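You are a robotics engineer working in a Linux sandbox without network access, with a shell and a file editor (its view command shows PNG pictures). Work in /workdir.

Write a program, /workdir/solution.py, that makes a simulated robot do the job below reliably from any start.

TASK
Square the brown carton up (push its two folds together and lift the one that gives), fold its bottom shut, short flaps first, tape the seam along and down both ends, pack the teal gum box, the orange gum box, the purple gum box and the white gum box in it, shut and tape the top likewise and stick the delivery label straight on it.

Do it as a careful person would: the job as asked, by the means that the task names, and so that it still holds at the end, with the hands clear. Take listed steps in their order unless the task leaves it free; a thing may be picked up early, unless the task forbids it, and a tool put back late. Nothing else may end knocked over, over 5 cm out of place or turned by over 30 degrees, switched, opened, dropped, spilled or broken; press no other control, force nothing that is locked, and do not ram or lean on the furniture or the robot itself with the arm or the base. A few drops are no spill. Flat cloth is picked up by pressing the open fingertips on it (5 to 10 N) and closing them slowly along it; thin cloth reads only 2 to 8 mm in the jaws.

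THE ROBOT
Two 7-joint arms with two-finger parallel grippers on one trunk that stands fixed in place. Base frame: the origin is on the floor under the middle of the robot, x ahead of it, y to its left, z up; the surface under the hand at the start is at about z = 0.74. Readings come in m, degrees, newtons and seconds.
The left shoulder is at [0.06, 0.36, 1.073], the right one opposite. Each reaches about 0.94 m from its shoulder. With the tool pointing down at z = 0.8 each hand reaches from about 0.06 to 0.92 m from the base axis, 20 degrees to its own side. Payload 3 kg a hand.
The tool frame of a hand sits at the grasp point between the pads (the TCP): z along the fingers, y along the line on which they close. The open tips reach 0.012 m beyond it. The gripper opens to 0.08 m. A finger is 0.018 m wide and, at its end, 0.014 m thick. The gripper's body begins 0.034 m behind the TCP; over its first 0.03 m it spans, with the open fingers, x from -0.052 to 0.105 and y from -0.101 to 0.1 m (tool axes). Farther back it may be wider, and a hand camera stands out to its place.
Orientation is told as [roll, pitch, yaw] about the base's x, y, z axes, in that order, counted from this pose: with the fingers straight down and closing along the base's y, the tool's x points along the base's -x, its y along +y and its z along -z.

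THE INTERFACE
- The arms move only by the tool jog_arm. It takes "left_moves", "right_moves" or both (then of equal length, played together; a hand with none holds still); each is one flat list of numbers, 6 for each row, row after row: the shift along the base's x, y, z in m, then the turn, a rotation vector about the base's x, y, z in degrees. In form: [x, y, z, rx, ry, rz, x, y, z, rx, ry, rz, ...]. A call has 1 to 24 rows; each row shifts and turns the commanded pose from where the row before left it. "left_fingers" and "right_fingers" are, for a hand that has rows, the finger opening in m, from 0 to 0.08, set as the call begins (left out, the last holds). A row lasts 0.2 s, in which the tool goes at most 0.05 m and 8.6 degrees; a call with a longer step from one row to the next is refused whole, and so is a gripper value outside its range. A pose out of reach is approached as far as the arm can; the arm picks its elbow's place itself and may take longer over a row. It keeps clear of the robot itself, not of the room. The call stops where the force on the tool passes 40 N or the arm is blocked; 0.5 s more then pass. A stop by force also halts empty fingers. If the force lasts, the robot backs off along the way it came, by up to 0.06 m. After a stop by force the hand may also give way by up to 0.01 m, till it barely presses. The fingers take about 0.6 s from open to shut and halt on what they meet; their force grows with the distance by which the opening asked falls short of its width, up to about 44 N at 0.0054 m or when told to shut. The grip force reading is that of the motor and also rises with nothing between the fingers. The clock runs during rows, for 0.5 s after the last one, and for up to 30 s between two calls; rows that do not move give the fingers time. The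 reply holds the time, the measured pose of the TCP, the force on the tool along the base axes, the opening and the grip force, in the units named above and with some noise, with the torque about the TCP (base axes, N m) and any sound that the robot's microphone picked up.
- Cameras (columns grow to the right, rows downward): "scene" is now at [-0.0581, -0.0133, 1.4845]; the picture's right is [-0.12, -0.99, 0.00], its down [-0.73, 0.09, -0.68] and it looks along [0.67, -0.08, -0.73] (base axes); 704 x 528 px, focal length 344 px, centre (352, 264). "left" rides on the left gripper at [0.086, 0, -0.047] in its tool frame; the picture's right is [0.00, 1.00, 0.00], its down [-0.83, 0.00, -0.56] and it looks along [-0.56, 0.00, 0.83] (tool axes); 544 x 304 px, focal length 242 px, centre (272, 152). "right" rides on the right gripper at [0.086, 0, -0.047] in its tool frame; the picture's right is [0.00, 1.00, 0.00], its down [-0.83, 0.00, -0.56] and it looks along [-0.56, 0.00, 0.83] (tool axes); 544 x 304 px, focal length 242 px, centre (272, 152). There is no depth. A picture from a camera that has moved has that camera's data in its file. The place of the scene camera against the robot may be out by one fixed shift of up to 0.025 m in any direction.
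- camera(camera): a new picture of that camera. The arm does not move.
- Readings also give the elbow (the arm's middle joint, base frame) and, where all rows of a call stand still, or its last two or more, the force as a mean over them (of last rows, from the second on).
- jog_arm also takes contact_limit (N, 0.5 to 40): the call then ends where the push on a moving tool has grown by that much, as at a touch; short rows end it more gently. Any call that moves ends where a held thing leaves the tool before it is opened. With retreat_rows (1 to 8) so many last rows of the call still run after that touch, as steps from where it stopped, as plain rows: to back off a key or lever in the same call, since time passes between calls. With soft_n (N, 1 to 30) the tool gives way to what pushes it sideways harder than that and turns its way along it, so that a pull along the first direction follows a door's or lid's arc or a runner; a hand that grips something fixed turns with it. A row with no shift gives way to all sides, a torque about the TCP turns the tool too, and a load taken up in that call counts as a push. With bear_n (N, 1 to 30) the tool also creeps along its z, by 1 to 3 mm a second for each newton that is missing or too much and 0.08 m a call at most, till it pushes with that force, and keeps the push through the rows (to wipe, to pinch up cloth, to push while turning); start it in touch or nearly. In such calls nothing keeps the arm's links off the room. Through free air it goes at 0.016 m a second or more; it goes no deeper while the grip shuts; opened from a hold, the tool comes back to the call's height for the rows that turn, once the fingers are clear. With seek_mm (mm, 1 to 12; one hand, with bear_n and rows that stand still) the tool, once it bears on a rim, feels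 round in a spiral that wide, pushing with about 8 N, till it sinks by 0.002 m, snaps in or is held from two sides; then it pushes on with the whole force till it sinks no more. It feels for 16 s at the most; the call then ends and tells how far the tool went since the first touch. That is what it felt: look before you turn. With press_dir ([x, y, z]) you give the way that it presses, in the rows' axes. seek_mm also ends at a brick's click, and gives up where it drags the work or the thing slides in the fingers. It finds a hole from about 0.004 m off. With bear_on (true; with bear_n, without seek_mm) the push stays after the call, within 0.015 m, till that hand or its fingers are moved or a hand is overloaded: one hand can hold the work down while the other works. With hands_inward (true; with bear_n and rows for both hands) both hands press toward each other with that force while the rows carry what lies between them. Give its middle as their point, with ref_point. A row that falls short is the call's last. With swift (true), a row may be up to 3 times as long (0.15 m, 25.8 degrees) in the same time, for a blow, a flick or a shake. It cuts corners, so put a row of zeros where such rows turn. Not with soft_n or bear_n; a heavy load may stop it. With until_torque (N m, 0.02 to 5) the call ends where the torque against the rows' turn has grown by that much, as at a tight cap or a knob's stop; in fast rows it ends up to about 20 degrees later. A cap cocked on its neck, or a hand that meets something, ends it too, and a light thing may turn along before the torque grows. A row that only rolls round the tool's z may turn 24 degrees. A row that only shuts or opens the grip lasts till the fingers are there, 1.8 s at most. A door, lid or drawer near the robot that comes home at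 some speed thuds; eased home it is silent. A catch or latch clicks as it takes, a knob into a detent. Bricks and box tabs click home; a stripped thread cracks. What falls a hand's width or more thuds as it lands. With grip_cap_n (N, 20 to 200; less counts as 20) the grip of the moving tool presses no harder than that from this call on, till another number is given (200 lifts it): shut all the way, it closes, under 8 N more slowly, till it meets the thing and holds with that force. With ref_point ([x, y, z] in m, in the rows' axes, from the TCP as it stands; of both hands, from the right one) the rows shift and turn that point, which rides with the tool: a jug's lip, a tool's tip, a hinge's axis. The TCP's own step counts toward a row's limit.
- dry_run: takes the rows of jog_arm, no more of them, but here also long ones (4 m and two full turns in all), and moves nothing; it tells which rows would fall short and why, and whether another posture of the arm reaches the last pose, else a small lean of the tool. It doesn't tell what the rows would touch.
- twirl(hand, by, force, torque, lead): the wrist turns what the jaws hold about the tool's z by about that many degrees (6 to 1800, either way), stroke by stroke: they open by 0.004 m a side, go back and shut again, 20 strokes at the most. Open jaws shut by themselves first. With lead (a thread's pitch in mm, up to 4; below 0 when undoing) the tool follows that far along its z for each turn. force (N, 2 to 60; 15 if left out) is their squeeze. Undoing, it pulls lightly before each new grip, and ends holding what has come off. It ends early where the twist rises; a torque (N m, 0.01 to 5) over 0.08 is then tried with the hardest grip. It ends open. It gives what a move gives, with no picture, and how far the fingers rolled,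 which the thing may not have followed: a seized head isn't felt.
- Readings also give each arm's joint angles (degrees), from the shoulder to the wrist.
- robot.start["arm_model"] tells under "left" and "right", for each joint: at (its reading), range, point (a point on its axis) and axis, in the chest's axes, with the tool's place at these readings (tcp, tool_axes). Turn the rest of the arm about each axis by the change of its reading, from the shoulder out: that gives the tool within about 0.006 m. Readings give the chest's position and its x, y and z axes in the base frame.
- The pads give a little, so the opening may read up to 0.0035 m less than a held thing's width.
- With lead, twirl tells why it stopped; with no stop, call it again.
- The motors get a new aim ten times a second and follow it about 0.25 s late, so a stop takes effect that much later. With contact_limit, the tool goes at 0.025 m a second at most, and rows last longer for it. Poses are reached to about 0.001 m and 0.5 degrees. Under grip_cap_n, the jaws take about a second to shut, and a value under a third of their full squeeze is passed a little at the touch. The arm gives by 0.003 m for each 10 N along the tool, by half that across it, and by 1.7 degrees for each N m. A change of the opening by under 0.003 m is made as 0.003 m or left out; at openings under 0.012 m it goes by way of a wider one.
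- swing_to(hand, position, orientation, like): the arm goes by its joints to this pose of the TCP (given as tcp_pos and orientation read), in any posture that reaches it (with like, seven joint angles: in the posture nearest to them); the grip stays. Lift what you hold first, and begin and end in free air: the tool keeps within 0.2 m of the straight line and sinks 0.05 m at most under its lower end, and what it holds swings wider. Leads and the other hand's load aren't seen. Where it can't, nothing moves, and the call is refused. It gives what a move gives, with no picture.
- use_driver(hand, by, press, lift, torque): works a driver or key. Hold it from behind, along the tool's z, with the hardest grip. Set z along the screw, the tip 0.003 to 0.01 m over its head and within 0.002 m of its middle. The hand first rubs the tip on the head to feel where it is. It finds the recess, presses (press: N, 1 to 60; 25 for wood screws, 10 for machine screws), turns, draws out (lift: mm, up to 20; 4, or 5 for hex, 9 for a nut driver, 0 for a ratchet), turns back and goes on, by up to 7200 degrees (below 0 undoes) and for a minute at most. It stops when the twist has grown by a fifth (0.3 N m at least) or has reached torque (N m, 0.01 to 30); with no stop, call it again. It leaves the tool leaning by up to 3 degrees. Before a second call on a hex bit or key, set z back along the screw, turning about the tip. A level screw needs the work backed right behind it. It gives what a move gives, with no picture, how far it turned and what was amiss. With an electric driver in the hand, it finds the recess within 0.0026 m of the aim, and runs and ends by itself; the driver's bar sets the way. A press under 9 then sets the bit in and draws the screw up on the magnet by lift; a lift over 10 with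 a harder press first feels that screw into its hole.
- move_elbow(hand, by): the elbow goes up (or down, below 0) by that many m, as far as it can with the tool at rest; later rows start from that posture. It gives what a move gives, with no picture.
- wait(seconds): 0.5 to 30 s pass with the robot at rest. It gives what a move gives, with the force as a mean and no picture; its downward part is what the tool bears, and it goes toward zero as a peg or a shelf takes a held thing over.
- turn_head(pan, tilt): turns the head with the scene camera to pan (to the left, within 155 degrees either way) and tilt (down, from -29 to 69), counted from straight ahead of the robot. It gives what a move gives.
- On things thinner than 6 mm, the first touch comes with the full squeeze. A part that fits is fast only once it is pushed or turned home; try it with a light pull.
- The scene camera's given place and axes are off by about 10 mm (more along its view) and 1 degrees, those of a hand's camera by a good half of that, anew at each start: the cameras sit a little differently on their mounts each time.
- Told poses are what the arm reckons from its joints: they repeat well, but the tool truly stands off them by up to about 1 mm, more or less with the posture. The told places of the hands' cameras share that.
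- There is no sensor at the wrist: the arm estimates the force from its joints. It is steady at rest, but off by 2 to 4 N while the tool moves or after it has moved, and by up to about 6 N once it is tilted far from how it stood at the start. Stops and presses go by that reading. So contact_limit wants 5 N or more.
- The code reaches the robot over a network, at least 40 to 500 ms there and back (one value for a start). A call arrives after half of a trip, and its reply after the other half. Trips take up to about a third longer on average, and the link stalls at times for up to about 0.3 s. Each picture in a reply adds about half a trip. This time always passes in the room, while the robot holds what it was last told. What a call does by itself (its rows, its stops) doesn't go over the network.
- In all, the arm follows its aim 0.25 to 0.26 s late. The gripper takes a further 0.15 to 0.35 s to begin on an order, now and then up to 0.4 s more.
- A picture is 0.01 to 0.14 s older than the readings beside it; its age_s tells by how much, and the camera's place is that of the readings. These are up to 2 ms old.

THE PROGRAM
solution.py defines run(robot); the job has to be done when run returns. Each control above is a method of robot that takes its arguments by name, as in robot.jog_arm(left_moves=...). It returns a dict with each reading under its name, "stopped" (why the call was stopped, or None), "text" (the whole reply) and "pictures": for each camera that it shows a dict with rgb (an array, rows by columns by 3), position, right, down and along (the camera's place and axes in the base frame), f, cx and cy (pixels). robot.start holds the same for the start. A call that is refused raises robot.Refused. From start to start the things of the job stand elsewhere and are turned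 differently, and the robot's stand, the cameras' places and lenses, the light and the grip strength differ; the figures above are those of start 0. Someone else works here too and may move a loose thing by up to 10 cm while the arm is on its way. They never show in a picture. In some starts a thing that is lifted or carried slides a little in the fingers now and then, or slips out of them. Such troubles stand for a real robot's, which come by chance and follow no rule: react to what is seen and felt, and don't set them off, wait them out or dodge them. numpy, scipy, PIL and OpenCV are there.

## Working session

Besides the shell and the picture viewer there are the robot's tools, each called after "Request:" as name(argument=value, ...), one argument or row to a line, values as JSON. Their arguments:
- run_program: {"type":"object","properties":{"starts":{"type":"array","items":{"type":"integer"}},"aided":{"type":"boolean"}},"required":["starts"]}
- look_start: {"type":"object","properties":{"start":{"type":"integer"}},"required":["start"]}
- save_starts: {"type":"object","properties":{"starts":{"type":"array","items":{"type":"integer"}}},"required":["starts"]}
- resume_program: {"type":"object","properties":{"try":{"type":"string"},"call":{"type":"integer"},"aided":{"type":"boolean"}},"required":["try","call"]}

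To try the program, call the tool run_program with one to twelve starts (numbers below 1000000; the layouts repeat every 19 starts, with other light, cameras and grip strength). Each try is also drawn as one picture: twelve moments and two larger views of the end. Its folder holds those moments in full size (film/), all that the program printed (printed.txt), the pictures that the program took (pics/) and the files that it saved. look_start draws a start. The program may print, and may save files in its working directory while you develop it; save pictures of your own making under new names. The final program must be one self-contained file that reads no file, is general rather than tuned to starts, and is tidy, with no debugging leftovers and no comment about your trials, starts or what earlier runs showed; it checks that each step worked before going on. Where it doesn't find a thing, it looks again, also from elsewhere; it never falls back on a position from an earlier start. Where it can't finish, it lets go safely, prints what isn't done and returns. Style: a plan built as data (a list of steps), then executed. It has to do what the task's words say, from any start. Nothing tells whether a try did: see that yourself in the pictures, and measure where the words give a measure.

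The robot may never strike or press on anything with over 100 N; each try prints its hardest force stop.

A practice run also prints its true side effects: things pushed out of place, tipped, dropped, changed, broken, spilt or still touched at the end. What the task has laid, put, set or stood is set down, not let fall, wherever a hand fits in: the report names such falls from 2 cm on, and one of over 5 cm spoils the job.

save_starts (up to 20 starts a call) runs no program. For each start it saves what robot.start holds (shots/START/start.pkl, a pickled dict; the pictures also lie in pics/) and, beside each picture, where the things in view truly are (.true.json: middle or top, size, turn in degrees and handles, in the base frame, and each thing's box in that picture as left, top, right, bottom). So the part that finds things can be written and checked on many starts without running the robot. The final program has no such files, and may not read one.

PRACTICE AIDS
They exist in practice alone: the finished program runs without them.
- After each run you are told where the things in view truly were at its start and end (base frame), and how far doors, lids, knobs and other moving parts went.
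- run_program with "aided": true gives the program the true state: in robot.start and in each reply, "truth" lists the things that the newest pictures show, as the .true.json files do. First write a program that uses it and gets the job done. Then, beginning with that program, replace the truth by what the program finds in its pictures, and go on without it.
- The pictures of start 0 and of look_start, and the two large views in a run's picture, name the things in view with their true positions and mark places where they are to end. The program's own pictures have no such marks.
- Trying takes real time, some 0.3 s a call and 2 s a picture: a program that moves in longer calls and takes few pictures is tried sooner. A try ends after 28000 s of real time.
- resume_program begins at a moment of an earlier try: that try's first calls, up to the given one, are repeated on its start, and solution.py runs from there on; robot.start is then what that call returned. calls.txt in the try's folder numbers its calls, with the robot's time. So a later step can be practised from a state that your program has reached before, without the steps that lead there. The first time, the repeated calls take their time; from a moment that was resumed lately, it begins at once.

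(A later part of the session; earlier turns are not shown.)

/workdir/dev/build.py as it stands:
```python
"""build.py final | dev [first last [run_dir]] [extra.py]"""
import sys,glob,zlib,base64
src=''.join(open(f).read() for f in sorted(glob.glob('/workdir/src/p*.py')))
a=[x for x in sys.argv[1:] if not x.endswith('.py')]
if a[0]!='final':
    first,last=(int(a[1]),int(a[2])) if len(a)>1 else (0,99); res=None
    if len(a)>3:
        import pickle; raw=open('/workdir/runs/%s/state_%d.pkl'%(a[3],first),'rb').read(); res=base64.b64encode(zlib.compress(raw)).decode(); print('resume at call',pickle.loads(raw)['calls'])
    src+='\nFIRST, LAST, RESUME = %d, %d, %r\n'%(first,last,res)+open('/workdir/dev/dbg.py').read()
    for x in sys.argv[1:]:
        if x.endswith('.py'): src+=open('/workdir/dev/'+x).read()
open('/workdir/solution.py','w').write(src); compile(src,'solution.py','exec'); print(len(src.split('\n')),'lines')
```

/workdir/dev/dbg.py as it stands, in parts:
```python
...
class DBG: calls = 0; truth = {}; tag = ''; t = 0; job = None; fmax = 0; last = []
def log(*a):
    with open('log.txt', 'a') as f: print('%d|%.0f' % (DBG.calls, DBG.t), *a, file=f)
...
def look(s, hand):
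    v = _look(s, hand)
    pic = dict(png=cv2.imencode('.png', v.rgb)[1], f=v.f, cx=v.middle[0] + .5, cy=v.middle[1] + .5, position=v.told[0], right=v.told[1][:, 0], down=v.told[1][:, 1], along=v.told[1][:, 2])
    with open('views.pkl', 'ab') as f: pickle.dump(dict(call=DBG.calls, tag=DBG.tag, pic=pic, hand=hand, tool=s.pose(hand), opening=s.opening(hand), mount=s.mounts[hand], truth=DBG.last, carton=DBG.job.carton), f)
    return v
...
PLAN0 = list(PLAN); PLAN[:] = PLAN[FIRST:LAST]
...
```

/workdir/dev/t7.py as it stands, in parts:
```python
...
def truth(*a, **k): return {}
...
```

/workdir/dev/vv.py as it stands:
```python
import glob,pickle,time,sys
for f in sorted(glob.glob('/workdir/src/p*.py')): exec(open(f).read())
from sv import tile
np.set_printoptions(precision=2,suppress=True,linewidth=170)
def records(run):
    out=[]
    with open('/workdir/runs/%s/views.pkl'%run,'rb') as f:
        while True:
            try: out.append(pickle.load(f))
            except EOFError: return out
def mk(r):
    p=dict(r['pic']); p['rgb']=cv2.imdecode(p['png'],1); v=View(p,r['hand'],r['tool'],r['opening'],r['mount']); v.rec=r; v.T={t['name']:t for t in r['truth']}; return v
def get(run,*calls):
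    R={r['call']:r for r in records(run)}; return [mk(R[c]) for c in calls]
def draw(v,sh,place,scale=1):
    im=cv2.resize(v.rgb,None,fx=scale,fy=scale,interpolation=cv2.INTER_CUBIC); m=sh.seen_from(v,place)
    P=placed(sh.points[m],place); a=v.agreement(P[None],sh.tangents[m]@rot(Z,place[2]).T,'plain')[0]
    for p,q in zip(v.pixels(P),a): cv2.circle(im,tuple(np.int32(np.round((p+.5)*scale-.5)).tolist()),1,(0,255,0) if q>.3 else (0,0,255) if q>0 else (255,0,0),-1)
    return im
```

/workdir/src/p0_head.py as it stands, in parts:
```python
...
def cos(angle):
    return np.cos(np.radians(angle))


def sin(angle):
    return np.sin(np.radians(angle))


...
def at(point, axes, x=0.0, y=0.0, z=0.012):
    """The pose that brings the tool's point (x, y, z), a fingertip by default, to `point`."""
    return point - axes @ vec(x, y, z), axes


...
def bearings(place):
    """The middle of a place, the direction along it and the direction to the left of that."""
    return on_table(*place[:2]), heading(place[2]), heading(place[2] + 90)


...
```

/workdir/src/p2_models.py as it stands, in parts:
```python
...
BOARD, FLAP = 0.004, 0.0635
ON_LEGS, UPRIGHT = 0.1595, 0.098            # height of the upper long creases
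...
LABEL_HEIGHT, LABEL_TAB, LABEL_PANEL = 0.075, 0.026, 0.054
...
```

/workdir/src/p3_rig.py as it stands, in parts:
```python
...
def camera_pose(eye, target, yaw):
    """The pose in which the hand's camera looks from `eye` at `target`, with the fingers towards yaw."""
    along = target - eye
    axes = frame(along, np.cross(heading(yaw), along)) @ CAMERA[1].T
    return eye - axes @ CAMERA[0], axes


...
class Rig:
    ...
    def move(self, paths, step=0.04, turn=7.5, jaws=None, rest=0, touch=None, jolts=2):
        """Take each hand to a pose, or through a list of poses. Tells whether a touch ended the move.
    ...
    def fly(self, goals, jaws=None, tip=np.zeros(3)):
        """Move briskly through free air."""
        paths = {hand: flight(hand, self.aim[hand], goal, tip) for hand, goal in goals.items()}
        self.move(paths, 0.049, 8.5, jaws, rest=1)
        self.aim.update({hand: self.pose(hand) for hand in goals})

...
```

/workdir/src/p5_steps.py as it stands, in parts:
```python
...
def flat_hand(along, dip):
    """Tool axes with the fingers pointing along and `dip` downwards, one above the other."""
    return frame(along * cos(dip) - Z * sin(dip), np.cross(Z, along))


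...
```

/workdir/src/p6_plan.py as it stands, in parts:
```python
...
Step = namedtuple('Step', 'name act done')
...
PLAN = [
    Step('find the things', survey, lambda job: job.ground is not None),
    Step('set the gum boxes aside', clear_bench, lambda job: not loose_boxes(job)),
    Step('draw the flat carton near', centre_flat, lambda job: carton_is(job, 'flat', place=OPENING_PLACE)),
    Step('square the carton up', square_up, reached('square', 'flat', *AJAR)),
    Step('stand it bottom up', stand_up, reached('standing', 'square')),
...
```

View /workdir/runs/056_start26/film.png

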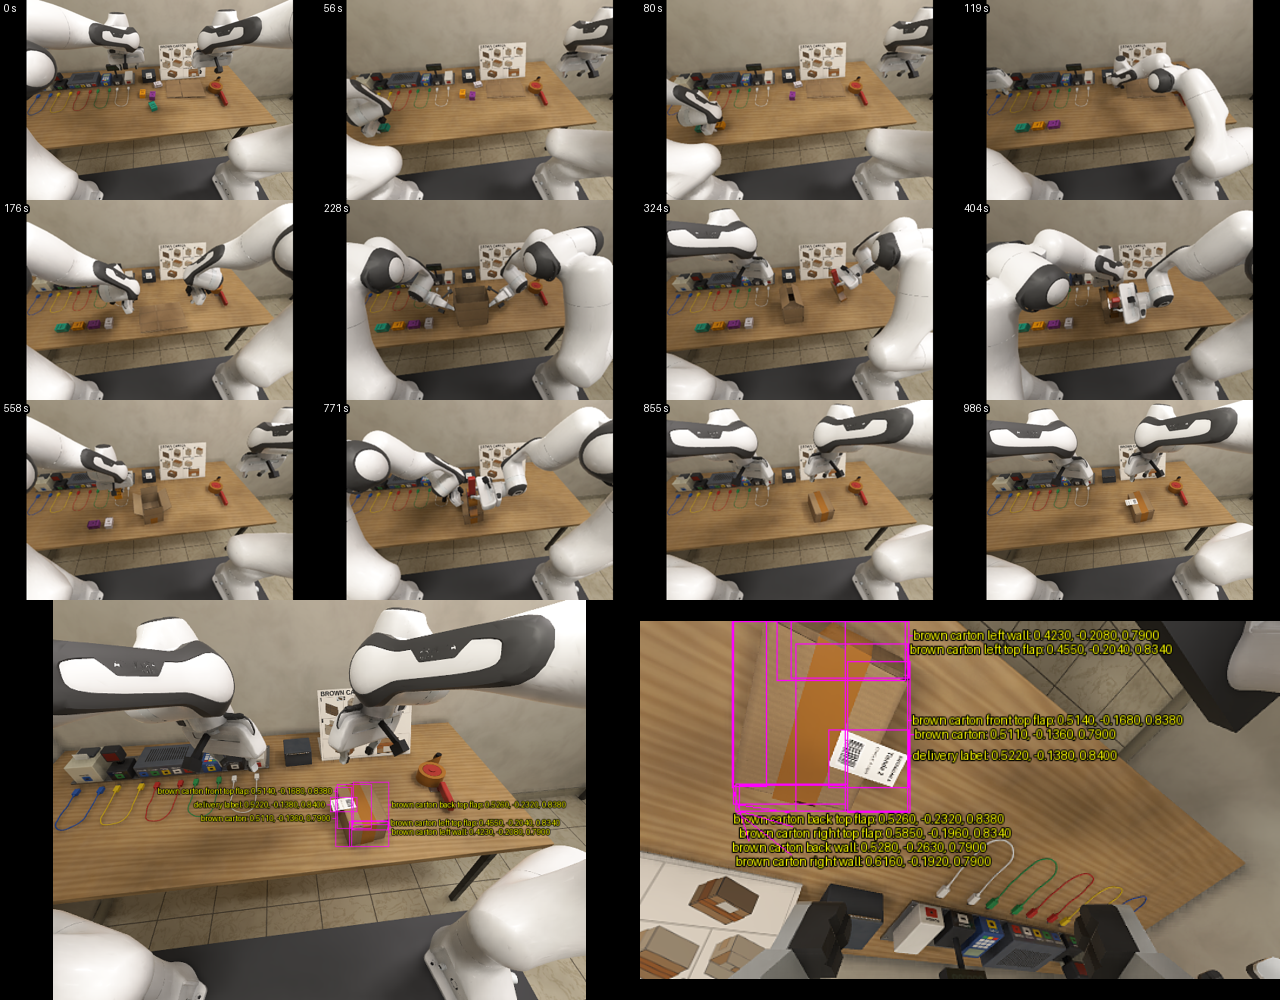

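```bash
cd /workdir/runs; sed -n '/== 21/,$p' 056_start26/log.txt | cut -c1-260; awk '$1>=424 && $1<=475' 056_start26/trace.txt | cut -c1-85; echo; sed -n '/== 22/,$p' 056_start25/log.txt | cut -c1-200 | head -3;  awk '$1>=420 && $1<=450' 056_start25/trace.txt | cut -c1-85
```

```text
409|822 == 21 make way to the label
413|828    sight sealed 0.52 [531.1, -0.3, 4.4] | C[0.523, 0.064, 0.79] y4.0 t90 bbf=90 btf=90 bw=93 fbf=90 ftf=90 lbf=90 ltf=90 lw=87 rbf=90 rtf=90 rw=87
427|854    moved teal gum box [ -11. -202.    0.] -> [0.482, -0.206, 0.765] -85.0 0
427|854    moved orange gum box [ -11. -201.    0.] -> [0.562, -0.198, 0.765] -85.0 0
428|854    sight sealed 0.55 [517.6, -202.3, 4.7] | C[0.511, -0.137, 0.79] y5.0 t90 bbf=90 btf=90 bw=93 fbf=90 ftf=90 lbf=90 ltf=90 lw=87 rbf=90 rtf=90 rw=87
428|854 == 22 stick the label on
428|854    sight sealed 0.55 [517.7, -202.3, 4.7] | C[0.511, -0.137, 0.79] y5.0 t90 bbf=90 btf=90 bw=93 fbf=90 ftf=90 lbf=90 ltf=90 lw=87 rbf=90 rtf=90 rw=87
430|858    seek label [874, -5, 1] err [-2.7 -1.6 -0.1] tilt 0  
481|946    sight sealed 0.49 [517.8, -201.0, 4.4] | C[0.511, -0.136, 0.79] y5.0 t90 bbf=90 btf=90 bw=93 fbf=90 ftf=90 lbf=90 ltf=90 lw=87 rbf=90 rtf=90 rw=87
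508|986 TROUBLE the label is not to be seen
510|986    sight sealed 0.49 [517.8, -200.9, 4.9] | C[0.511, -0.136, 0.79] y5.0 t90 bbf=90 btf=90 bw=93 fbf=90 ftf=90 lbf=90 ltf=90 lw=87 rbf=90 rtf=90 rw=87
510|986 END cpu 42
510|986     teal gum box {'centre': [0.482, -0.204, 0.765], 'yaw': -84.0, 'tilt': 0, 'foot_top_z': [0.747, 0.783]}
510|986     orange gum box {'centre': [0.562, -0.196, 0.765], 'yaw': -85.0, 'tilt': 0, 'foot_top_z': [0.747, 0.783]}
510|986     purple gum box {'centre': [0.48, -0.203, 0.801], 'yaw': 95.0, 'tilt': 0, 'foot_top_z': [0.783, 0.819]}
510|986     white gum box {'centre': [0.561, -0.196, 0.801], 'yaw': 95.0, 'tilt': 0, 'foot_top_z': [0.783, 0.819]}
510|986     delivery label {'centre': [0.522, -0.138, 0.84], 'yaw': 5.0, 'tilt': 0, 'foot_top_z': [0.839, 0.84]}
510|986     red tape gun {'centre': [0.665, -0.55, 0.769], 'yaw': -7.0, 'tilt': 0, 'foot_top_z': [0.74, 0.798], 'handles': [[0.57, -0.555, 0.769]]}
510|986     label feeder {'centre': [0.919, -0.003, 0.777], 'yaw': -89.0, 'tilt': 0, 'foot_top_z': [0.74, 0.815]}
424 850 jog | l [419, 520, 1100] F[2, 1, 1] T[0.0, 0.1, -0.2] w79.9 g0 j6=66 | r [521
425 851 jog | l [420, 520, 1100] F[2, 1, 1] T[-0.2, 0.3, -0.1] w79.9 g0 j6=66 | r [51
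426 854 jog | l [427, 142, 1118] F[0, 1, 1] T[-0.0, 0.0, -0.1] w79.9 g0 j6=67 | r [42
429 858 jog | l [770, -6, 981] F[0, 2, 0] T[-0.3, -0.0, -0.2] w79.9 g0 j6=58 | r [420
431 862 jog | l [426, 142, 1118] F[1, -1, 1] T[0.3, 0.2, -0.2] w79.9 g0 j6=66 | r [42
432 865 swi | l [620, 80, 1020] F[0, 3, 1] T[-0.2, 0.1, -0.5] w79.9 g0 j6=46 | r [420
433 867 jog | l [773, -6, 962] F[0, 2, 2] T[-0.0, 0.1, -0.5] w19.8 g0 j6=47 | r [420,
434 870 jog | l [792, -6, 822] F[1, 2, 2] T[0.1, 0.1, -0.4] w19.8 g0 j6=44 | r [420, 
435 872 jog | l [832, -6, 822] F[-1, 2, 1] T[-0.1, -0.1, -0.3] w19.8 g0 j6=41 | r [42
436 874 jog | l [838, -7, 833] F[-2, 2, 5] T[-0.1, -0.1, -0.6] w0.4 g34 j6=40 | r [41
437 879 jog | l [748, -8, 874] F[2, 2, 0] T[0.1, 0.1, -0.5] w0.4 g35 j6=48 | r [420, 
438 880 jog | l [749, -8, 995] F[1, 1, 2] T[0.1, 0.1, -0.4] w0.4 g35 j6=48 | r [420, 
439 883 jog | l [495, -172, 974] F[1, 1, 2] T[0.1, 0.3, -0.1] w0.4 g35 j6=74 | r [420
440 885 jog | l [495, -171, 905] F[0, 3, 2] T[-0.2, 0.1, -0.4] w0.4 g35 j6=74 | r [42
441 888 jog | l [488, -172, 867] F[-1, 3, 8] T[-0.1, -0.1, -0.2] w0.4 g35 j6=67 | r [
442 890 jog | l [487, -172, 864] F[0, 2, 1] T[-0.1, 0.0, -0.2] w13.4 g0 j6=67 | r [42
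443 892 jog | l [476, -173, 882] F[1, 2, 1] T[0.1, 0.1, -0.4] w13.4 g0 j6=68 | r [420
444 894 jog | l [461, -174, 956] F[1, 2, 0] T[-0.1, -0.0, -0.4] w13.4 g0 j6=71 | r [4
445 898 jog | l [526, -170, 912] F[1, 1, 1] T[0.0, 0.1, -0.2] w18.5 g0 j6=72 | r [420
446 899 jog | l [525, -169, 873] F[1, 0, 1] T[0.1, 0.0, -0.1] w18.5 g0 j6=69 | r [420
447 900 jog | l [525, -169, 860] F[1, 1, 1] T[-0.1, 0.2, 0.1] w18.5 g0 j6=68 | r [420
448 901 jog | l [525, -169, 857] F[0, 2, 2] T[-0.2, 0.1, 0.1] w18.5 g0 j6=68 | r [420
449 903 jog | l [525, -169, 855] F[1, 0, 5] T[-0.1, -0.0, 0.0] w19.1 g3 j6=68 | r [42
450 904 jog | l [525, -169, 853] F[0, 0, 5] T[-0.0, -0.0, -0.1] w18.5 g1 j6=68 | r [4
451 905 jog | l [525, -169, 853] F[0, 1, 9] T[0.0, 0.0, -0.1] w18.5 g0 j6=68 | r [420
452 906 jog | l [525, -169, 853] F[0, 2, 11] T[0.1, 0.1, -0.1] w18.5 g1 j6=67 | r [41
453 908 jog | l [525, -168, 873] F[0, 1, 0] T[-0.2, -0.1, -0.1] w18.5 g0 j6=69 | r [4
454 909 jog | l [545, -167, 872] F[-1, 1, 1] T[-0.2, -0.2, -0.1] w18.5 g0 j6=70 | r [
455 910 jog | l [545, -167, 861] F[1, 0, 2] T[-0.1, -0.1, 0.1] w18.5 g0 j6=69 | r [42
456 911 jog | l [545, -167, 857] F[0, 0, 2] T[0.1, 0.1, 0.1] w18.5 g0 j6=68 | r [420,
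457 913 jog | l [545, -167, 854] F[0, 0, 2] T[0.0, -0.0, -0.0] w18.5 g0 j6=68 | r [42
458 914 jog | l [545, -167, 853] F[-1, 1, 7] T[0.2, 0.1, 0.0] w18.7 g1 j6=68 | r [420
459 915 jog | l [545, -167, 853] F[-2, 2, 9] T[0.2, 0.1, 0.0] w18.7 g1 j6=68 | r [420
460 916 jog | l [545, -167, 853] F[-2, 2, 11] T[0.3, 0.1, 0.0] w18.7 g2 j6=68 | r [41
461 918 jog | l [545, -166, 872] F[0, -1, 0] T[-0.0, 0.0, -0.2] w18.5 g0 j6=70 | r [4
462 919 jog | l [505, -170, 872] F[2, 0, 1] T[0.0, 0.0, -0.2] w18.5 g0 j6=67 | r [420
463 920 jog | l [505, -170, 860] F[1, 0, 2] T[0.0, 0.0, 0.0] w18.5 g0 j6=67 | r [420,
464 922 jog | l [505, -169, 857] F[1, -1, 2] T[0.1, 0.0, -0.1] w18.5 g0 j6=67 | r [42
465 923 jog | l [505, -170, 853] F[1, 0, 2] T[0.0, 0.2, -0.0] w18.5 g0 j6=67 | r [420
466 924 jog | l [505, -170, 853] F[0, 1, 8] T[0.2, 0.2, -0.0] w18.7 g1 j6=67 | r [420
467 925 jog | l [505, -170, 853] F[0, 2, 12] T[0.2, 0.2, -0.0] w18.7 g2 j6=67 | r [41
468 927 jog | l [505, -170, 873] F[0, 2, 0] T[-0.1, 0.0, -0.2] w18.5 g0 j6=68 | r [42
469 928 jog | l [485, -172, 874] F[1, 1, 1] T[-0.0, 0.0, -0.1] w18.5 g0 j6=67 | r [42
470 929 jog | l [485, -171, 861] F[0, 0, 2] T[0.0, 0.1, -0.0] w18.5 g0 j6=66 | r [420
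471 930 jog | l [485, -171, 857] F[0, 0, 1] T[0.1, -0.1, -0.1] w18.5 g0 j6=66 | r [42
472 932 jog | l [485, -172, 854] F[0, 0, 1] T[0.1, -0.0, -0.1] w18.5 g0 j6=66 | r [42
473 933 jog | l [485, -172, 852] F[0, 1, 7] T[0.1, 0.0, -0.1] w18.7 g1 j6=66 | r [420
474 934 jog | l [485, -172, 852] F[-1, 2, 10] T[0.1, 0.0, -0.1] w18.7 g1 j6=66 | r [4
475 935 jog | l [485, -172, 852] F[-1, 3, 12] T[0.1, 0.0, -0.1] w18.7 g1 j6=65 | r [4

422|1007 == 22 stick the label on
422|1007    sight sealed 0.54 [520.4, -97.5, 5.4] | C[0.511, -0.034, 0.79] y5.0 t90 bbf=90 btf=90 bw=93 fbf=90 ftf=90 lbf=90 ltf=90 lw=87 rbf=90 rtf=90 rw=87
424|1012    seek label [812, 112, 2] err [-1.6 -0.4  0.1] tilt 0  
420 1007 jog | l [426, 141, 1118] F[0, 1, -1] T[-0.2, 0.0, -0.1] w80.1 g0 j6=67 | r [
423 1012 jog | l [708, 109, 981] F[0, 0, -1] T[-0.1, -0.1, -0.2] w80.1 g0 j6=44 | r [
425 1016 jog | l [427, 143, 1118] F[0, -1, -2] T[0.1, 0.0, -0.0] w80.1 g0 j6=66 | r [
426 1020 swi | l [620, 80, 1020] F[-2, 0, -1] T[-0.0, -0.4, -0.2] w80.1 g0 j6=45 | r 
427 1023 jog | l [710, 108, 961] F[-2, 0, -1] T[0.1, -0.3, -0.1] w19.9 g0 j6=40 | r [
428 1026 jog | l [731, 108, 822] F[-2, 0, 1] T[0.1, -0.1, -0.2] w19.9 g0 j6=45 | r [4
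429 1028 jog | l [771, 110, 822] F[-3, 2, -2] T[-0.0, -0.5, -0.4] w19.9 g0 j6=42 | r 
430 1031 jog | l [778, 110, 832] F[-1, 0, 1] T[0.1, -0.4, -0.2] w0.3 g43 j6=41 | r [4
431 1036 jog | l [688, 108, 875] F[-2, 0, -2] T[0.1, -0.3, -0.3] w0.3 g43 j6=45 | r [
432 1038 jog | l [688, 107, 995] F[0, 0, -1] T[0.1, -0.3, -0.2] w0.3 g43 j6=38 | r [4
433 1040 jog | l [499, -67, 975] F[-2, 0, -1] T[0.1, -0.4, -0.3] w0.3 g43 j6=63 | r [
434 1042 jog | l [499, -66, 905] F[-1, 0, -1] T[0.0, -0.2, -0.2] w0.3 g43 j6=66 | r [
435 1046 jog | l [489, -67, 865] F[-2, 2, -1] T[0.0, -0.4, -0.2] w0.3 g43 j6=57 | r [
436 1048 jog | l [489, -67, 864] F[1, -1, -1] T[0.1, -0.0, -0.1] w13.4 g0 j6=57 | r [
437 1050 jog | l [478, -68, 882] F[0, 0, 1] T[0.2, -0.1, -0.1] w13.4 g0 j6=58 | r [42
438 1052 jog | l [463, -69, 956] F[0, 0, -1] T[-0.0, -0.1, -0.3] w13.4 g0 j6=60 | r [
439 1056 jog | l [528, -63, 912] F[1, 1, -2] T[-0.2, 0.1, -0.1] w18.2 g0 j6=61 | r [4
440 1057 jog | l [527, -65, 872] F[-2, -1, -1] T[0.2, -0.1, -0.2] w18.2 g0 j6=58 | r 
441 1059 jog | l [528, -64, 860] F[-2, 1, -1] T[0.0, -0.3, -0.0] w18.2 g0 j6=58 | r [
442 1061 jog | l [528, -64, 857] F[-1, 1, -1] T[0.1, -0.2, -0.1] w18.2 g0 j6=58 | r [
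443 1062 jog | l [528, -64, 853] F[-1, 2, -2] T[-0.2, -0.1, -0.1] w18.2 g0 j6=57 | r 
444 1064 jog | l [528, -64, 853] F[0, 3, 4] T[-0.2, -0.1, -0.1] w18.5 g0 j6=57 | r [4
445 1065 jog | l [528, -64, 853] F[-1, 4, 8] T[-0.2, -0.1, -0.1] w18.5 g0 j6=57 | r [
446 1067 jog | l [527, -64, 873] F[-2, 1, -1] T[-0.1, -0.2, -0.2] w18.2 g0 j6=58 | r 
447 1068 jog | l [547, -62, 873] F[-3, -1, 0] T[0.2, -0.3, -0.2] w18.2 g0 j6=60 | r [
448 1070 jog | l [547, -62, 861] F[0, 1, -1] T[0.1, -0.1, -0.1] w18.2 g0 j6=59 | r [4
449 1072 jog | l [547, -62, 857] F[-3, 0, 0] T[0.1, -0.3, -0.2] w18.2 g0 j6=59 | r [4
450 1073 jog | l [548, -62, 854] F[-1, 1, -2] T[0.0, -0.1, -0.1] w18.2 g0 j6=58 | r [
```

```bash
cd /workdir/runs; awk '$1>=640 && $1<=660' 056_start21/trace.txt | sed -E 's/\| l .* \| r/r/' | cut -c1-100; sed -n '/== 20/,$p' 056_start21/log.txt | cut -c1-200 | head -14; for s in 28 30 23 17; do echo "-- $s"; grep -n "== \(9\|20\)" 056_start$s/log.txt | cut -d: -f2 | cut -d'|' -f1 | while read c; do awk -v c=$c '$1>=c-19 && $1<=c-9' 056_start$s/trace.txt | sed -E 's/.*\| r \[[^]]*\] F\[[^,]*,[^,]*, ([^]]*)\].* w([0-9.]*) g([0-9]*).*/\2(\1,g\3)/' | tr '\n' ' '; echo; done; done
```

```text
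640 1343 swi r [427, -143, 1119] F[-1, 0, 0] T[0.0, -0.2, -0.2] w80.0 g0 j6=69
641 1345 swi r [427, -142, 1118] F[0, 0, 0] T[-0.0, -0.1, -0.0] w80.0 g0 j6=67
642 1347 jog r [485, -315, 1033] F[-2, -1, -3] T[0.2, -0.3, 0.0] w80.0 g0 j6=53
645 1350 jog r [586, -296, 1068] F[0, -1, 0] T[0.2, -0.1, -0.1] w80.0 g0 j6=84
648 1354 jog r [587, -418, 1068] F[-2, 0, -1] T[-0.0, -0.2, -0.1] w80.0 g0 j6=50
651 1358 jog r [426, -142, 1118] F[0, -1, 0] T[0.1, -0.1, -0.1] w80.0 g0 j6=68
652 1359 swi r [427, -141, 1118] F[0, -1, -2] T[0.2, -0.2, -0.1] w80.0 g0 j6=68
653 1360 swi r [426, -142, 1118] F[0, -1, 0] T[0.0, -0.2, -0.2] w80.0 g0 j6=67
654 1362 jog r [306, -316, 1039] F[-1, -1, 0] T[0.2, -0.1, -0.0] w60.1 g0 j6=68
656 1365 jog r [313, -311, 888] F[-2, -1, -2] T[0.1, -0.3, 0.0] w60.1 g0 j6=93
657 1366 jog r [314, -311, 918] F[-1, 1, -1] T[-0.1, -0.2, -0.1] w60.1 g0 j6=91
658 1369 jog r [313, -311, 1040] F[-2, 0, -1] T[-0.1, -0.2, -0.1] w60.1 g0 j6=96
659 1371 jog r [427, -141, 1118] F[0, -2, -2] T[0.2, -0.2, -0.1] w80.0 g0 j6=105
660 1374 swi r [427, -142, 1118] F[0, 0, -1] T[-0.2, -0.2, -0.1] w80.0 g0 j6=66
638|1337 == 20 put the tape gun back
650|1354    gun at [306, -316, 37] False 6
656|1365   ! right hand out of reach, approached as far as the arm can: row 5 (row 5: the arm would meet the robot's body; short by 0.023 m and 0.0 degrees)
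656|1365 TROUBLE a pose is out of reach
675|1392    gun at [306, -316, 37] False 10
681|1404   ! right hand out of reach, approached as far as the arm can: row 5 (row 5: the arm would meet the robot's body; short by 0.031 m and 0.0 degrees)
681|1404 TROUBLE a pose is out of reach
694|1421    gun at [306, -316, 36] False 6
700|1433   ! right hand out of reach, approached as far as the arm can: row 5 (row 5: the arm would meet the robot's body; short by 0.032 m and 0.0 degrees)
700|1433 TROUBLE a pose is out of reach
713|1450    gun at [306, -316, 36] False 6
719|1462   ! right hand out of reach, approached as far as the arm can: row 4 (row 4: the arm would meet the robot's body; short by 0.007 m and 0.0 degrees)
719|1462 TROUBLE a pose is out of reach
738|1486    gun at [306, -316, 37] False 10
-- 28
21.8(-1,g25) 21.8(0,g25) 27.1(-2,g24) 27.1(5,g25) 23.4(-1,g25) 22.1(-1,g26) 21.8(0,g25) 21.8(-5,g25) 21.8(-4,g25) 22.0(-3,g25) 59.9(0,g0) 
22.0(0,g25) 22.0(-2,g25) 26.6(0,g25) 26.6(1,g25) 23.5(-1,g25) 22.2(-1,g25) 21.8(0,g25) 21.8(-3,g25) 21.8(-4,g25) 21.8(0,g25) 59.9(1,g0) 
-- 30
22.0(0,g22) 22.0(-1,g22) 28.1(1,g23) 28.1(4,g22) 24.7(-1,g22) 23.2(-1,g22) 22.0(-1,g22) 22.0(-6,g22) 22.0(-5,g22) 22.0(-1,g22) 60.0(0,g0) 
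23.6(0,g22) 23.6(1,g22) 30.0(1,g22) 30.8(13,g22) 24.7(0,g22) 23.2(0,g22) 22.0(-2,g22) 22.0(-6,g22) 22.0(-2,g22) 22.0(1,g22) 60.0(0,g0) 
-- 23
21.8(-8,g40) 21.8(-8,g41) 22.3(-7,g40) 22.3(-7,g40) 21.8(-8,g40) 21.8(-9,g40) 21.8(-10,g40) 21.8(-6,g40) 21.8(-7,g40) 21.8(-4,g40) 59.9(-2,g0) 
21.8(-8,g40) 21.8(-9,g40) 22.1(-7,g40) 22.1(-7,g40) 21.8(-9,g40) 21.8(-9,g40) 21.8(-9,g40) 21.8(-7,g40) 21.8(-5,g40) 21.8(-2,g40) 59.9(0,g0) 
-- 17
22.0(-3,g28) 25.8(-2,g27) 25.5(-1,g27) 22.0(-3,g27) 22.0(-4,g27) 22.0(-4,g27) 22.0(-4,g27) 22.0(-4,g27) 22.0(-3,g27) 60.0(-1,g0) 60.0(0,g0) 
22.0(-2,g27) 25.5(-3,g27) 25.5(-2,g27) 22.0(-3,g27) 22.0(-4,g27) 22.0(-3,g27) 22.0(-4,g27) 22.0(-3,g27) 22.0(-1,g28) 60.0(1,g0) 60.0(1,g0) 
```

```bash
cd /workdir/runs; awk '$1>=366 && $1<=384 || $1>=417 && $1<=424 || $1>=498 && $1<=508 || $1>=588 && $1<=600' 056_start35/trace.txt | sed -E 's/\| l .* \| r/r/' | cut -c1-100; sed -n '/== 19/,/== 20/p' 056_start35/log.txt | grep -v sight | cut -c1-170
```

```text
366 840 jog r [665, 12, 969] F[2, -3, -3] T[0.2, -0.1, 0.3] w21.6 g27 j6=80
367 841 jog r [650, 11, 970] F[2, -3, -2] T[0.0, 0.0, 0.0] w21.6 g28 j6=80
368 843 jog r [647, 10, 970] F[4, -4, -1] T[-0.0, -0.0, 0.3] w21.6 g27 j6=80
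369 844 jog r [644, 11, 969] F[2, -3, 0] T[-0.1, -0.2, 0.2] w21.6 g27 j6=80
370 846 jog r [642, 10, 970] F[4, -4, -1] T[0.1, -0.1, 0.2] w21.6 g28 j6=80
371 847 jog r [640, 10, 970] F[6, -4, 0] T[-0.1, -0.5, 0.2] w21.6 g27 j6=80
372 852 jog r [664, 12, 1038] F[1, -4, 0] T[-0.3, -0.1, 0.0] w21.6 g27 j6=79
373 854 jog r [664, 12, 1034] F[2, -3, -3] T[0.2, -0.2, 0.3] w21.6 g26 j6=79
374 855 jog r [664, 12, 1032] F[2, -3, -1] T[-0.1, -0.2, 0.3] w21.6 g27 j6=79
375 856 jog r [664, 12, 1030] F[2, -3, 3] T[-0.1, 0.0, 0.1] w21.6 g27 j6=79
376 858 jog r [664, 12, 1029] F[2, -3, 6] T[-0.1, 0.0, 0.2] w21.6 g27 j6=79
377 860 jog r [631, 10, 1029] F[2, -2, 6] T[0.2, -0.0, -0.0] w21.6 g27 j6=80
378 863 jog r [632, 10, 1029] F[2, -3, 7] T[-0.1, 0.0, 0.2] w21.6 g26 j6=80
379 866 jog r [511, 1, 1035] F[3, -1, 8] T[0.2, -0.2, 0.1] w21.6 g28 j6=79
380 870 jog r [510, 0, 1032] F[2, -3, 2] T[0.1, -0.4, 0.1] w0.0 g20 j6=79
381 871 jog r [510, 0, 1032] F[2, -3, 2] T[0.2, -0.2, 0.2] w0.0 g20 j6=79
382 873 jog r [510, 0, 1032] F[2, -4, 2] T[0.1, -0.2, 0.2] w0.0 g20 j6=79
383 878 jog r [427, -142, 1118] F[3, 0, -1] T[0.1, 0.4, 0.3] w80.1 g0 j6=68
384 880 swi r [427, -142, 1118] F[3, -1, -1] T[0.2, 0.4, 0.3] w80.1 g0 j6=68
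417 946 jog r [426, -141, 1118] F[1, -1, 0] T[0.1, 0.1, 0.1] w80.1 g0 j6=67
418 951 jog r [568, -14, 1040] F[3, 0, 0] T[-0.2, 0.2, 0.1] w80.1 g0 j6=86
419 953 jog r [567, -14, 948] F[2, 0, -2] T[-0.0, 0.1, 0.2] w80.1 g0 j6=75
420 954 jog r [566, -14, 909] F[4, 1, 1] T[-0.1, 0.2, 0.2] w80.1 g0 j6=71
421 957 jog r [569, -14, 856] F[2, 0, 4] T[-0.0, 0.0, 0.2] w80.1 g0 j6=66
422 959 jog r [579, -17, 882] F[3, 0, 0] T[0.1, 0.2, -0.0] w80.1 g0 j6=70
423 961 jog r [579, -17, 1039] F[3, 2, 0] T[-0.2, 0.2, -0.0] w80.1 g0 j6=87
424 966 jog r [424, -143, 1116] F[2, 0, 1] T[0.0, 0.2, 0.2] w80.1 g0 j6=66
498 1131 swi r [427, -142, 1118] F[2, 0, 0] T[0.2, 0.1, 0.2] w80.1 g0 j6=67
499 1137 jog r [569, -15, 1040] F[3, 0, -2] T[0.1, 0.2, 0.2] w80.1 g0 j6=86
500 1138 jog r [568, -14, 949] F[2, 0, 1] T[0.0, 0.2, 0.1] w80.1 g0 j6=75
501 1139 jog r [568, -14, 910] F[3, -1, 0] T[0.2, 0.1, 0.1] w80.1 g0 j6=71
502 1143 jog r [570, -14, 854] F[4, -3, 10] T[-0.0, 0.1, 0.2] w80.1 g0 j6=65
503 1145 jog r [571, -14, 854] F[3, -1, 11] T[-0.1, 0.3, -0.0] w22.1 g27 j6=66
504 1149 jog r [568, -13, 1090] F[3, 0, -2] T[-0.1, -0.2, 0.1] w22.1 g27 j6=92
505 1154 jog r [523, -203, 1061] F[3, -1, -4] T[0.1, 0.6, -0.1] w21.8 g27 j6=101
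506 1156 jog r [516, -230, 1057] F[3, 2, -1] T[-0.1, 0.3, 0.1] w0.0 g15 j6=101
507 1160 jog r [427, -142, 1118] F[1, -1, -2] T[0.2, -0.0, 0.1] w80.1 g0 j6=66
508 1161 swi r [427, -142, 1118] F[1, 0, -1] T[0.1, 0.0, 0.1] w80.1 g0 j6=67
590 1329 jog r [426, -140, 1118] F[3, 0, -1] T[0.1, 0.3, 0.2] w79.8 g0 j6=68
591 1333 jog r [512, -254, 1040] F[2, -1, -2] T[0.1, 0.1, 0.1] w59.8 g0 j6=55
593 1335 jog r [516, -265, 829] F[2, -1, 0] T[0.1, 0.3, 0.2] w59.8 g0 j6=22
594 1338 jog r [517, -265, 770] F[2, 0, 0] T[0.1, 0.3, 0.1] w59.8 g0 j6=14
595 1341 jog r [517, -265, 770] F[3, -1, 2] T[-0.2, 0.1, -0.1] w22.1 g27 j6=14
596 1342 jog r [517, -265, 821] F[3, 0, -1] T[0.1, 0.3, 0.0] w12.0 g0 j6=21
597 1343 jog r [518, -268, 819] F[4, 0, 0] T[-0.0, 0.5, 0.2] w0.0 g19 j6=21
598 1344 jog r [518, -268, 850] F[2, -1, 0] T[0.2, 0.3, 0.1] w0.0 g18 j6=25
599 1347 jog r [517, -267, 1041] F[2, 0, -1] T[0.1, 0.2, 0.1] w0.0 g19 j6=55
600 1350 jog r [426, -142, 1119] F[2, 0, 0] T[0.2, 0.1, 0.1] w80.1 g0 j6=67
353|806 == 19 tape the top
380|870   stop: stopped in row 13 (right hand): the held thing left the tool; the commanded pose is now th
380|870 TROUBLE stopped in row 13 (right hand): the held thing left the tool; the commanded pose is now the measured one
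386|881    gun in hand [-106.7   24.5  266. ] [-182.3  -32.5  256.7] 0
387|881    gun in hand [-106.7   24.5  266. ] [-182.3  -32.5  256.7] 0
389|892    gun in hand [  6.8 285.2 197.7] [-88.2 280.2 196.8] 0
390|892    gun in hand [  6.8 285.2 197.7] [-88.2 280.2 196.8] 0
393|900    gun in hand [-102.2  -39.4  152. ] [-159.2 -114.3  165.5] 0
394|900    gun in hand [-102.2  -39.4  152. ] [-159.2 -114.3  165.5] 0
394|900    TAPE [47, 32, 41, 100, 100]
397|908    gun in hand [  8.9 284.7 199.2] [-86.1 280.1 198.5] 0
398|908    gun in hand [  8.9 284.7 199.2] [-86.1 280.1 198.5] 0
400|911    gun in hand [ 31.8 278.5 235.9] [-57.9 273.4 204.7] 0
401|911    gun in hand [ 31.8 278.5 235.9] [-57.9 273.4 204.7] 0
403|917    gun in hand [-422.6  133.6  150.6] [-418.3   39.5  163.5] 0
404|917    gun in hand [-422.6  133.6  150.6] [-418.3   39.5  163.5] 0
406|922    gun in hand [-355.2 -100.    42.4] [-294.6 -163.5   79.2] 0
407|922    gun in hand [-355.2 -100.    42.4] [-294.6 -163.5   79.2] 0
409|928    gun in hand [-538.5  221.5   53.1] [-564.2  130.5   42.5] 0
410|928    gun in hand [-538.5  221.5   53.1] [-564.2  130.5   42.5] 0
415|939    gun in hand [-206.6  412.7  185.3] [-293.4  391.   152.8] 0
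416|939    gun in hand [-206.6  412.7  185.3] [-293.4  391.   152.8] 0
417|946    DROP handle [567. -14. 854.] [-97.  23.  -6.] [[0.573, -0.013, 0.869]] 166.0 0
421|957   stop: stopped in row 13 (right hand): the force on the tool changed by as much as was asked; the
421|957 TROUBLE the fingers met something on the way down
425|966    gun in hand [-107.3   25.   265. ] [-182.8  -32.3  256.6] 0
426|966    gun in hand [-107.3   25.   265. ] [-182.8  -32.3  256.6] 0
428|978    gun in hand [  7.8 283.5 200.7] [-87.2 278.7 199.6] 0
429|978    gun in hand [  7.8 283.5 200.7] [-87.2 278.7 199.6] 0
432|986    gun in hand [-101.9  -39.3  151.1] [-160.  -113.4  164.5] 0
433|986    gun in hand [-101.9  -39.3  151.1] [-160.  -113.4  164.5] 0
433|986    TAPE [50, 28, 40, 100, 100]
436|994    gun in hand [  5.8 285.  198.4] [-89.2 280.2 196.8] 0
437|994    gun in hand [  5.8 285.  198.4] [-89.2 280.2 196.8] 0
439|997    gun in hand [ 34.2 277.  237.4] [-55.6 272.2 206.5] 0
440|997    gun in hand [ 34.2 277.  237.4] [-55.6 272.2 206.5] 0
442|1003    gun in hand [-422.7  132.6  153.1] [-418.3   38.4  165.5] 0
443|1003    gun in hand [-422.7  132.6  153.1] [-418.3   38.4  165.5] 0
445|1008    gun in hand [-354.6 -100.8   44.1] [-293.8 -163.8   81.2] 0
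446|1008    gun in hand [-354.6 -100.8   44.1] [-293.8 -163.8   81.2] 0
448|1014    gun in hand [-538.3  221.7   51.4] [-564.1  130.8   40.4] 0
449|1014    gun in hand [-538.3  221.7   51.4] [-564.1  130.8   40.4] 0
454|1026    gun in hand [-205.2  413.3  186.6] [-292.1  391.7  154.5] 0
455|1026    gun in hand [-205.2  413.3  186.6] [-292.1  391.7  154.5] 0
458|1035    DROP handle [565. -13. 855.] [-98.  18.  -8.] [[0.573, -0.013, 0.869]] 166.0 0
462|1047   stop: stopped in row 12 (right hand): the force on the tool changed by as much as was asked; the
462|1047 TROUBLE the fingers met something on the way down
466|1056    gun in hand [-106.6   22.6  264. ] [-181.1  -34.2  255.1] 0
467|1056    gun in hand [-106.6   22.6  264. ] [-181.1  -34.2  255.1] 0
469|1066    gun in hand [  7.  285.4 198.6] [-87.  280.9 197.3] 0
470|1066    gun in hand [  7.  285.4 198.6] [-87.  280.9 197.3] 0
473|1083    gun in hand [-104.2  -39.9  150.7] [-160.7 -114.1  163.9] 0
474|1083    gun in hand [-104.2  -39.9  150.7] [-160.7 -114.1  163.9] 0
474|1083    TAPE [50, 29, 42, 100, 100]
477|1090    gun in hand [  6.4 286.1 198. ] [-87.6 280.9 197.2] 0
478|1090    gun in hand [  6.4 286.1 198. ] [-87.6 280.9 197.2] 0
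480|1094    gun in hand [ 31.5 277.1 236.4] [-57.4 271.9 205.8] 0
481|1094    gun in hand [ 31.5 277.1 236.4] [-57.4 271.9 205.8] 0
483|1100    gun in hand [-421.3  136.2  151. ] [-417.6   43.   164.2] 0
484|1100    gun in hand [-421.3  136.2  151. ] [-417.6   43.   164.2] 0
486|1106    gun in hand [-355.  -101.8   41.6] [-294.9 -164.3   78.3] 0
487|1106    gun in hand [-355.  -101.8   41.6] [-294.9 -164.3   78.3] 0
489|1112    gun in hand [-538.2  221.5   52.3] [-563.8  131.5   41.5] 0
490|1112    gun in hand [-538.2  221.5   52.3] [-563.8  131.5   41.5] 0
495|1123    gun in hand [-204.7  415.   185. ] [-290.7  393.8  153.1] 0
496|1123    gun in hand [-204.7  415.   185. ] [-290.7  393.8  153.1] 0
498|1131    DROP handle [568. -14. 855.] [-97.  23. -10.] [[0.573, -0.013, 0.869]] 166.0 0
506|1156   stop: stopped in row 4 (right hand): the held thing left the tool; the commanded pose is now the
506|1156 TROUBLE stopped in row 4 (right hand): the held thing left the tool; the commanded pose is now the measured one
509|1161    moved teal gum box [0. 4. 0.] -> [0.495, 0.001, 0.765] -84.0 0
509|1161    moved orange gum box [0. 5. 0.] -> [0.57, 0.007, 0.765] 96.0 0
513|1167    TAPE [50, 100, 100, 100, 0]
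517|1174    gun at [462, -97, 345] True 2
531|1202    moved red tape gun [ 0. -8.  0.] -> [0.499, -0.131, 0.767] -23.0 176
532|1202    gun at [464, -101, 339] True 2
546|1231    moved red tape gun [  4. -54.   0.] -> [0.503, -0.185, 0.767] -39.0 176
547|1231    gun at [482, -144, 320] True 2
563|1262    moved red tape gun [  1. -52.   0.] -> [0.504, -0.237, 0.767] -52.0 176
564|1262    gun at [492, -193, 308] True 2
588|1326    moved red tape gun [ 48. -42.   2.] -> [0.552, -0.279, 0.769] -53.0 0
589|1326    gun at [511, -254, 307] False 2
597|1343   stop: stopped in row 1 (right hand): the held thing left the tool; the commanded pose is now the
597|1343 TROUBLE stopped in row 1 (right hand): the held thing left the tool; the commanded pose is now the measured one
605|1356    TAPE [49, 100, 100, 100, 0]
608|1364    moved red tape gun [-18. -17.   0.] -> [0.534, -0.296, 0.769] -48.0 0
609|1364    gun at [492, -276, 312] False 2
626|1399    gun at [615, -560, 356] False 2
631|1407    moved red tape gun [ 126. -249.    0.] -> [0.66, -0.545, 0.769] -4.0 0
684|1527    moved red tape gun [6. 0. 0.] -> [0.666, -0.545, 0.769] -4.0 0
690|1537    TAPE [90, 100, 100, 100, 100]
690|1537 == 20 put the tape gun back
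```

```bash
cd /workdir/dev; cat q5.py; cat > x9.py <<'EOF'
def act(job):
    rig = job.rig
    middle, along, across = bearings(job.carton)
    centre = middle + across * 0.033 + Z * (UPRIGHT + BOARD / 2)
    def pose(slope, height=0.0, back=0.0):
        hinge = centre + along * 0.04 + LABEL_PANEL * (Z * sin(slope) - along * cos(slope))
        return at(hinge + Z * height, flat_hand(along, 58 - 0.44 * slope), z=0.027 + back)
    def see(tag):
        rig.look('right'); log(tag, {k: v for k, v in DBG.truth.get('delivery label', {}).items() if k not in ('name', 'box')}, rig.reading['left_contact_force'])
    rig.fly({'right': camera_pose(centre - across * 0.2 + along * 0.03 + Z * 0.1, centre + Z * 0.02, 95)})
    see('start')
    for slope in (45, 35, 25, 15, 7, 0):
        rig.move({'left': pose(slope, 0.0005 * (slope == 0))}, 0.005, rest=2); see(slope)
    rig.move({'left': pose(0, 0.001)}, jaws=0.013, rest=4); see('open')
    rig.move({'left': pose(0, 0.001, 0.02)}, 0.005); see('back')
    rig.move({'left': pose(0, 0.05, 0.05)}, 0.01); see('up')
    DONE.append(1)
DONE = []
PLAN[:] = PLAN0[22:23] = [Step('x', act, lambda job: bool(DONE))]
EOF
python3 build.py dev 22 23 056_start26 x9.py; grep -n "^44[01]" ../runs/056_start26/calls.txt | cut -c1-150
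```

```text
exec(open('vv.py').read())
R=records(sys.argv[1]); R=eval('R['+sys.argv[2]+']'); print([(r['call'],r['hand']) for r in R]); tile([mk(r).rgb for r in R],2,float(sys.argv[3]) if len(sys.argv)>3 else 1)
print([t['name'] for r in R for t in r['truth'] if 'tape' in t['name']])
resume at call 428
1832 lines
440:440 884.7 s jog_arm
441:441 888.3 s jog_arm
```

Request:
resume_program(
  try="056_start26",
  call=440,
  aided=true,
)

```text
start 26: the program ran to its end; ended at 904 s after 20 calls; force stops 0; side effects: none; picture: runs/057_start26/film.png
truly, at the start (base frame, m): brown carton middle [0.758, -0.235, 0.742], turned -96.0 degrees; teal gum box middle [0.571, -0.01, 0.758], turned 108.0 degrees; brown carton inside top [0.716, -0.231, 0.806], turned -96.0 degrees; orange gum box middle [0.714, 0.061, 0.758], turned -96.0 degrees; purple gum box middle [0.68, -0.017, 0.758], turned -100.0 degrees; white gum box middle [0.815, -0.075, 0.758], turned 12.0 degrees; delivery label middle [0.877, -0.003, 0.815], turned -89.0 degrees; white lead middle [0.691, 0.23, 0.743]; white plug middle [0.809, 0.182, 0.746], turned -90.0 degrees; brown carton back bottom flap middle [0.666, -0.351, 0.75], turned to 0.0 degrees (shut 90.0, open 0.0); brown carton front bottom flap middle [0.679, -0.227, 0.742], turned to 0.0 degrees (shut 90.0, open 0.0); white plug middle [0.809, 0.278, 0.746], turned -90.0 degrees; brown carton left bottom flap middle [0.686, -0.195, 0.748], turned to 0.0 degrees (shut 90.0, open 0.0); brown carton back wall middle [0.745, -0.36, 0.75], turned to 178.0 degrees (shut 90.0, open 0.0); label feeder middle [0.92, -0.003, 0.777], turned -89.0 degrees; red tape gun middle [0.663, -0.548, 0.769], turned -6.0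 degrees
truly, at the end (base frame, m): brown carton middle [0.511, -0.137, 0.79], turned 5.0 degrees; teal gum box middle [0.481, -0.206, 0.765], turned -84.0 degrees; orange gum box middle [0.562, -0.198, 0.765], turned -85.0 degrees; purple gum box middle [0.48, -0.204, 0.801], turned 95.0 degrees; white gum box middle [0.561, -0.198, 0.801], turned 95.0 degrees; delivery label middle [0.52, -0.167, 0.84], turned -85.0 degrees; brown carton back top flap middle [0.525, -0.233, 0.838], turned to 90.2 degrees (shut 90.0, open 0.0); brown carton left top flap middle [0.455, -0.205, 0.834], turned to 89.9 degrees (shut 90.0, open 0.0); brown carton front top flap middle [0.513, -0.169, 0.838], turned to 90.3 degrees (shut 90.0, open 0.0); brown carton right top flap middle [0.584, -0.197, 0.834], turned to 89.9 degrees (shut 90.0, open 0.0); brown carton back wall middle [0.528, -0.265, 0.79], turned to 93.1 degrees (shut 90.0, open 0.0); brown carton left wall middle [0.423, -0.21, 0.79], turned to 86.9 degrees (shut 90.0, open 0.0); brown carton right wall middle [0.616, -0.193, 0.79], turned to 86.9 degrees (shut 90.0, open 0.0); brown carton back bottom flap middle [0.525, -0.233, 0.742], turned to 90.0 degrees (shut 90.0, open 0.0); brown carton left bottom flap middle [0.455, -0.205, 0.745], turned to 89.6 degrees (shut 90.0, open 0.0); brown carton front bottom flap middle [0.513, -0.169, 0.742], turned to 90.0 degrees (shut 90.0, open 0.0)
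truly, parts that move: brown carton back bottom flap turns from 90 (shut) to 0 (open) degrees: 0 at the start, 0 to 90.4 on the way, 90 at the end; brown carton front bottom flap turns from 90 (shut) to 0 (open) degrees: 0 at the start, -1.3 to 90.4 on the way, 90 at the end; brown carton left bottom flap turns from 90 (shut) to 0 (open) degrees: 0 at the start, 0 to 150.9 on the way, 89.6 at the end; brown carton back wall turns from 90 (shut) to 0 (open) degrees: 178 at the start, 45 to 178 on the way, 93.1 at the end; brown carton left wall turns from 90 (shut) to 0 (open) degrees: 2 at the start, 2 to 135 on the way, 86.9 at the end; brown carton back top flap turns from 90 (shut) to 0 (open) degrees: 0 at the start, -97.3 to 90.4 on the way, 90.2 at the end; brown carton left top flap turns from 90 (shut) to 0 (open) degrees: 0 at the start, 0 to 97.4 on the way, 89.9 at the end; brown carton front top flap turns from 90 (shut) to 0 (open) degrees: 0 at the start, -97.5 to 90.4 on the way, 90.3 at the end
The carton is packed, taped and labelled.
```

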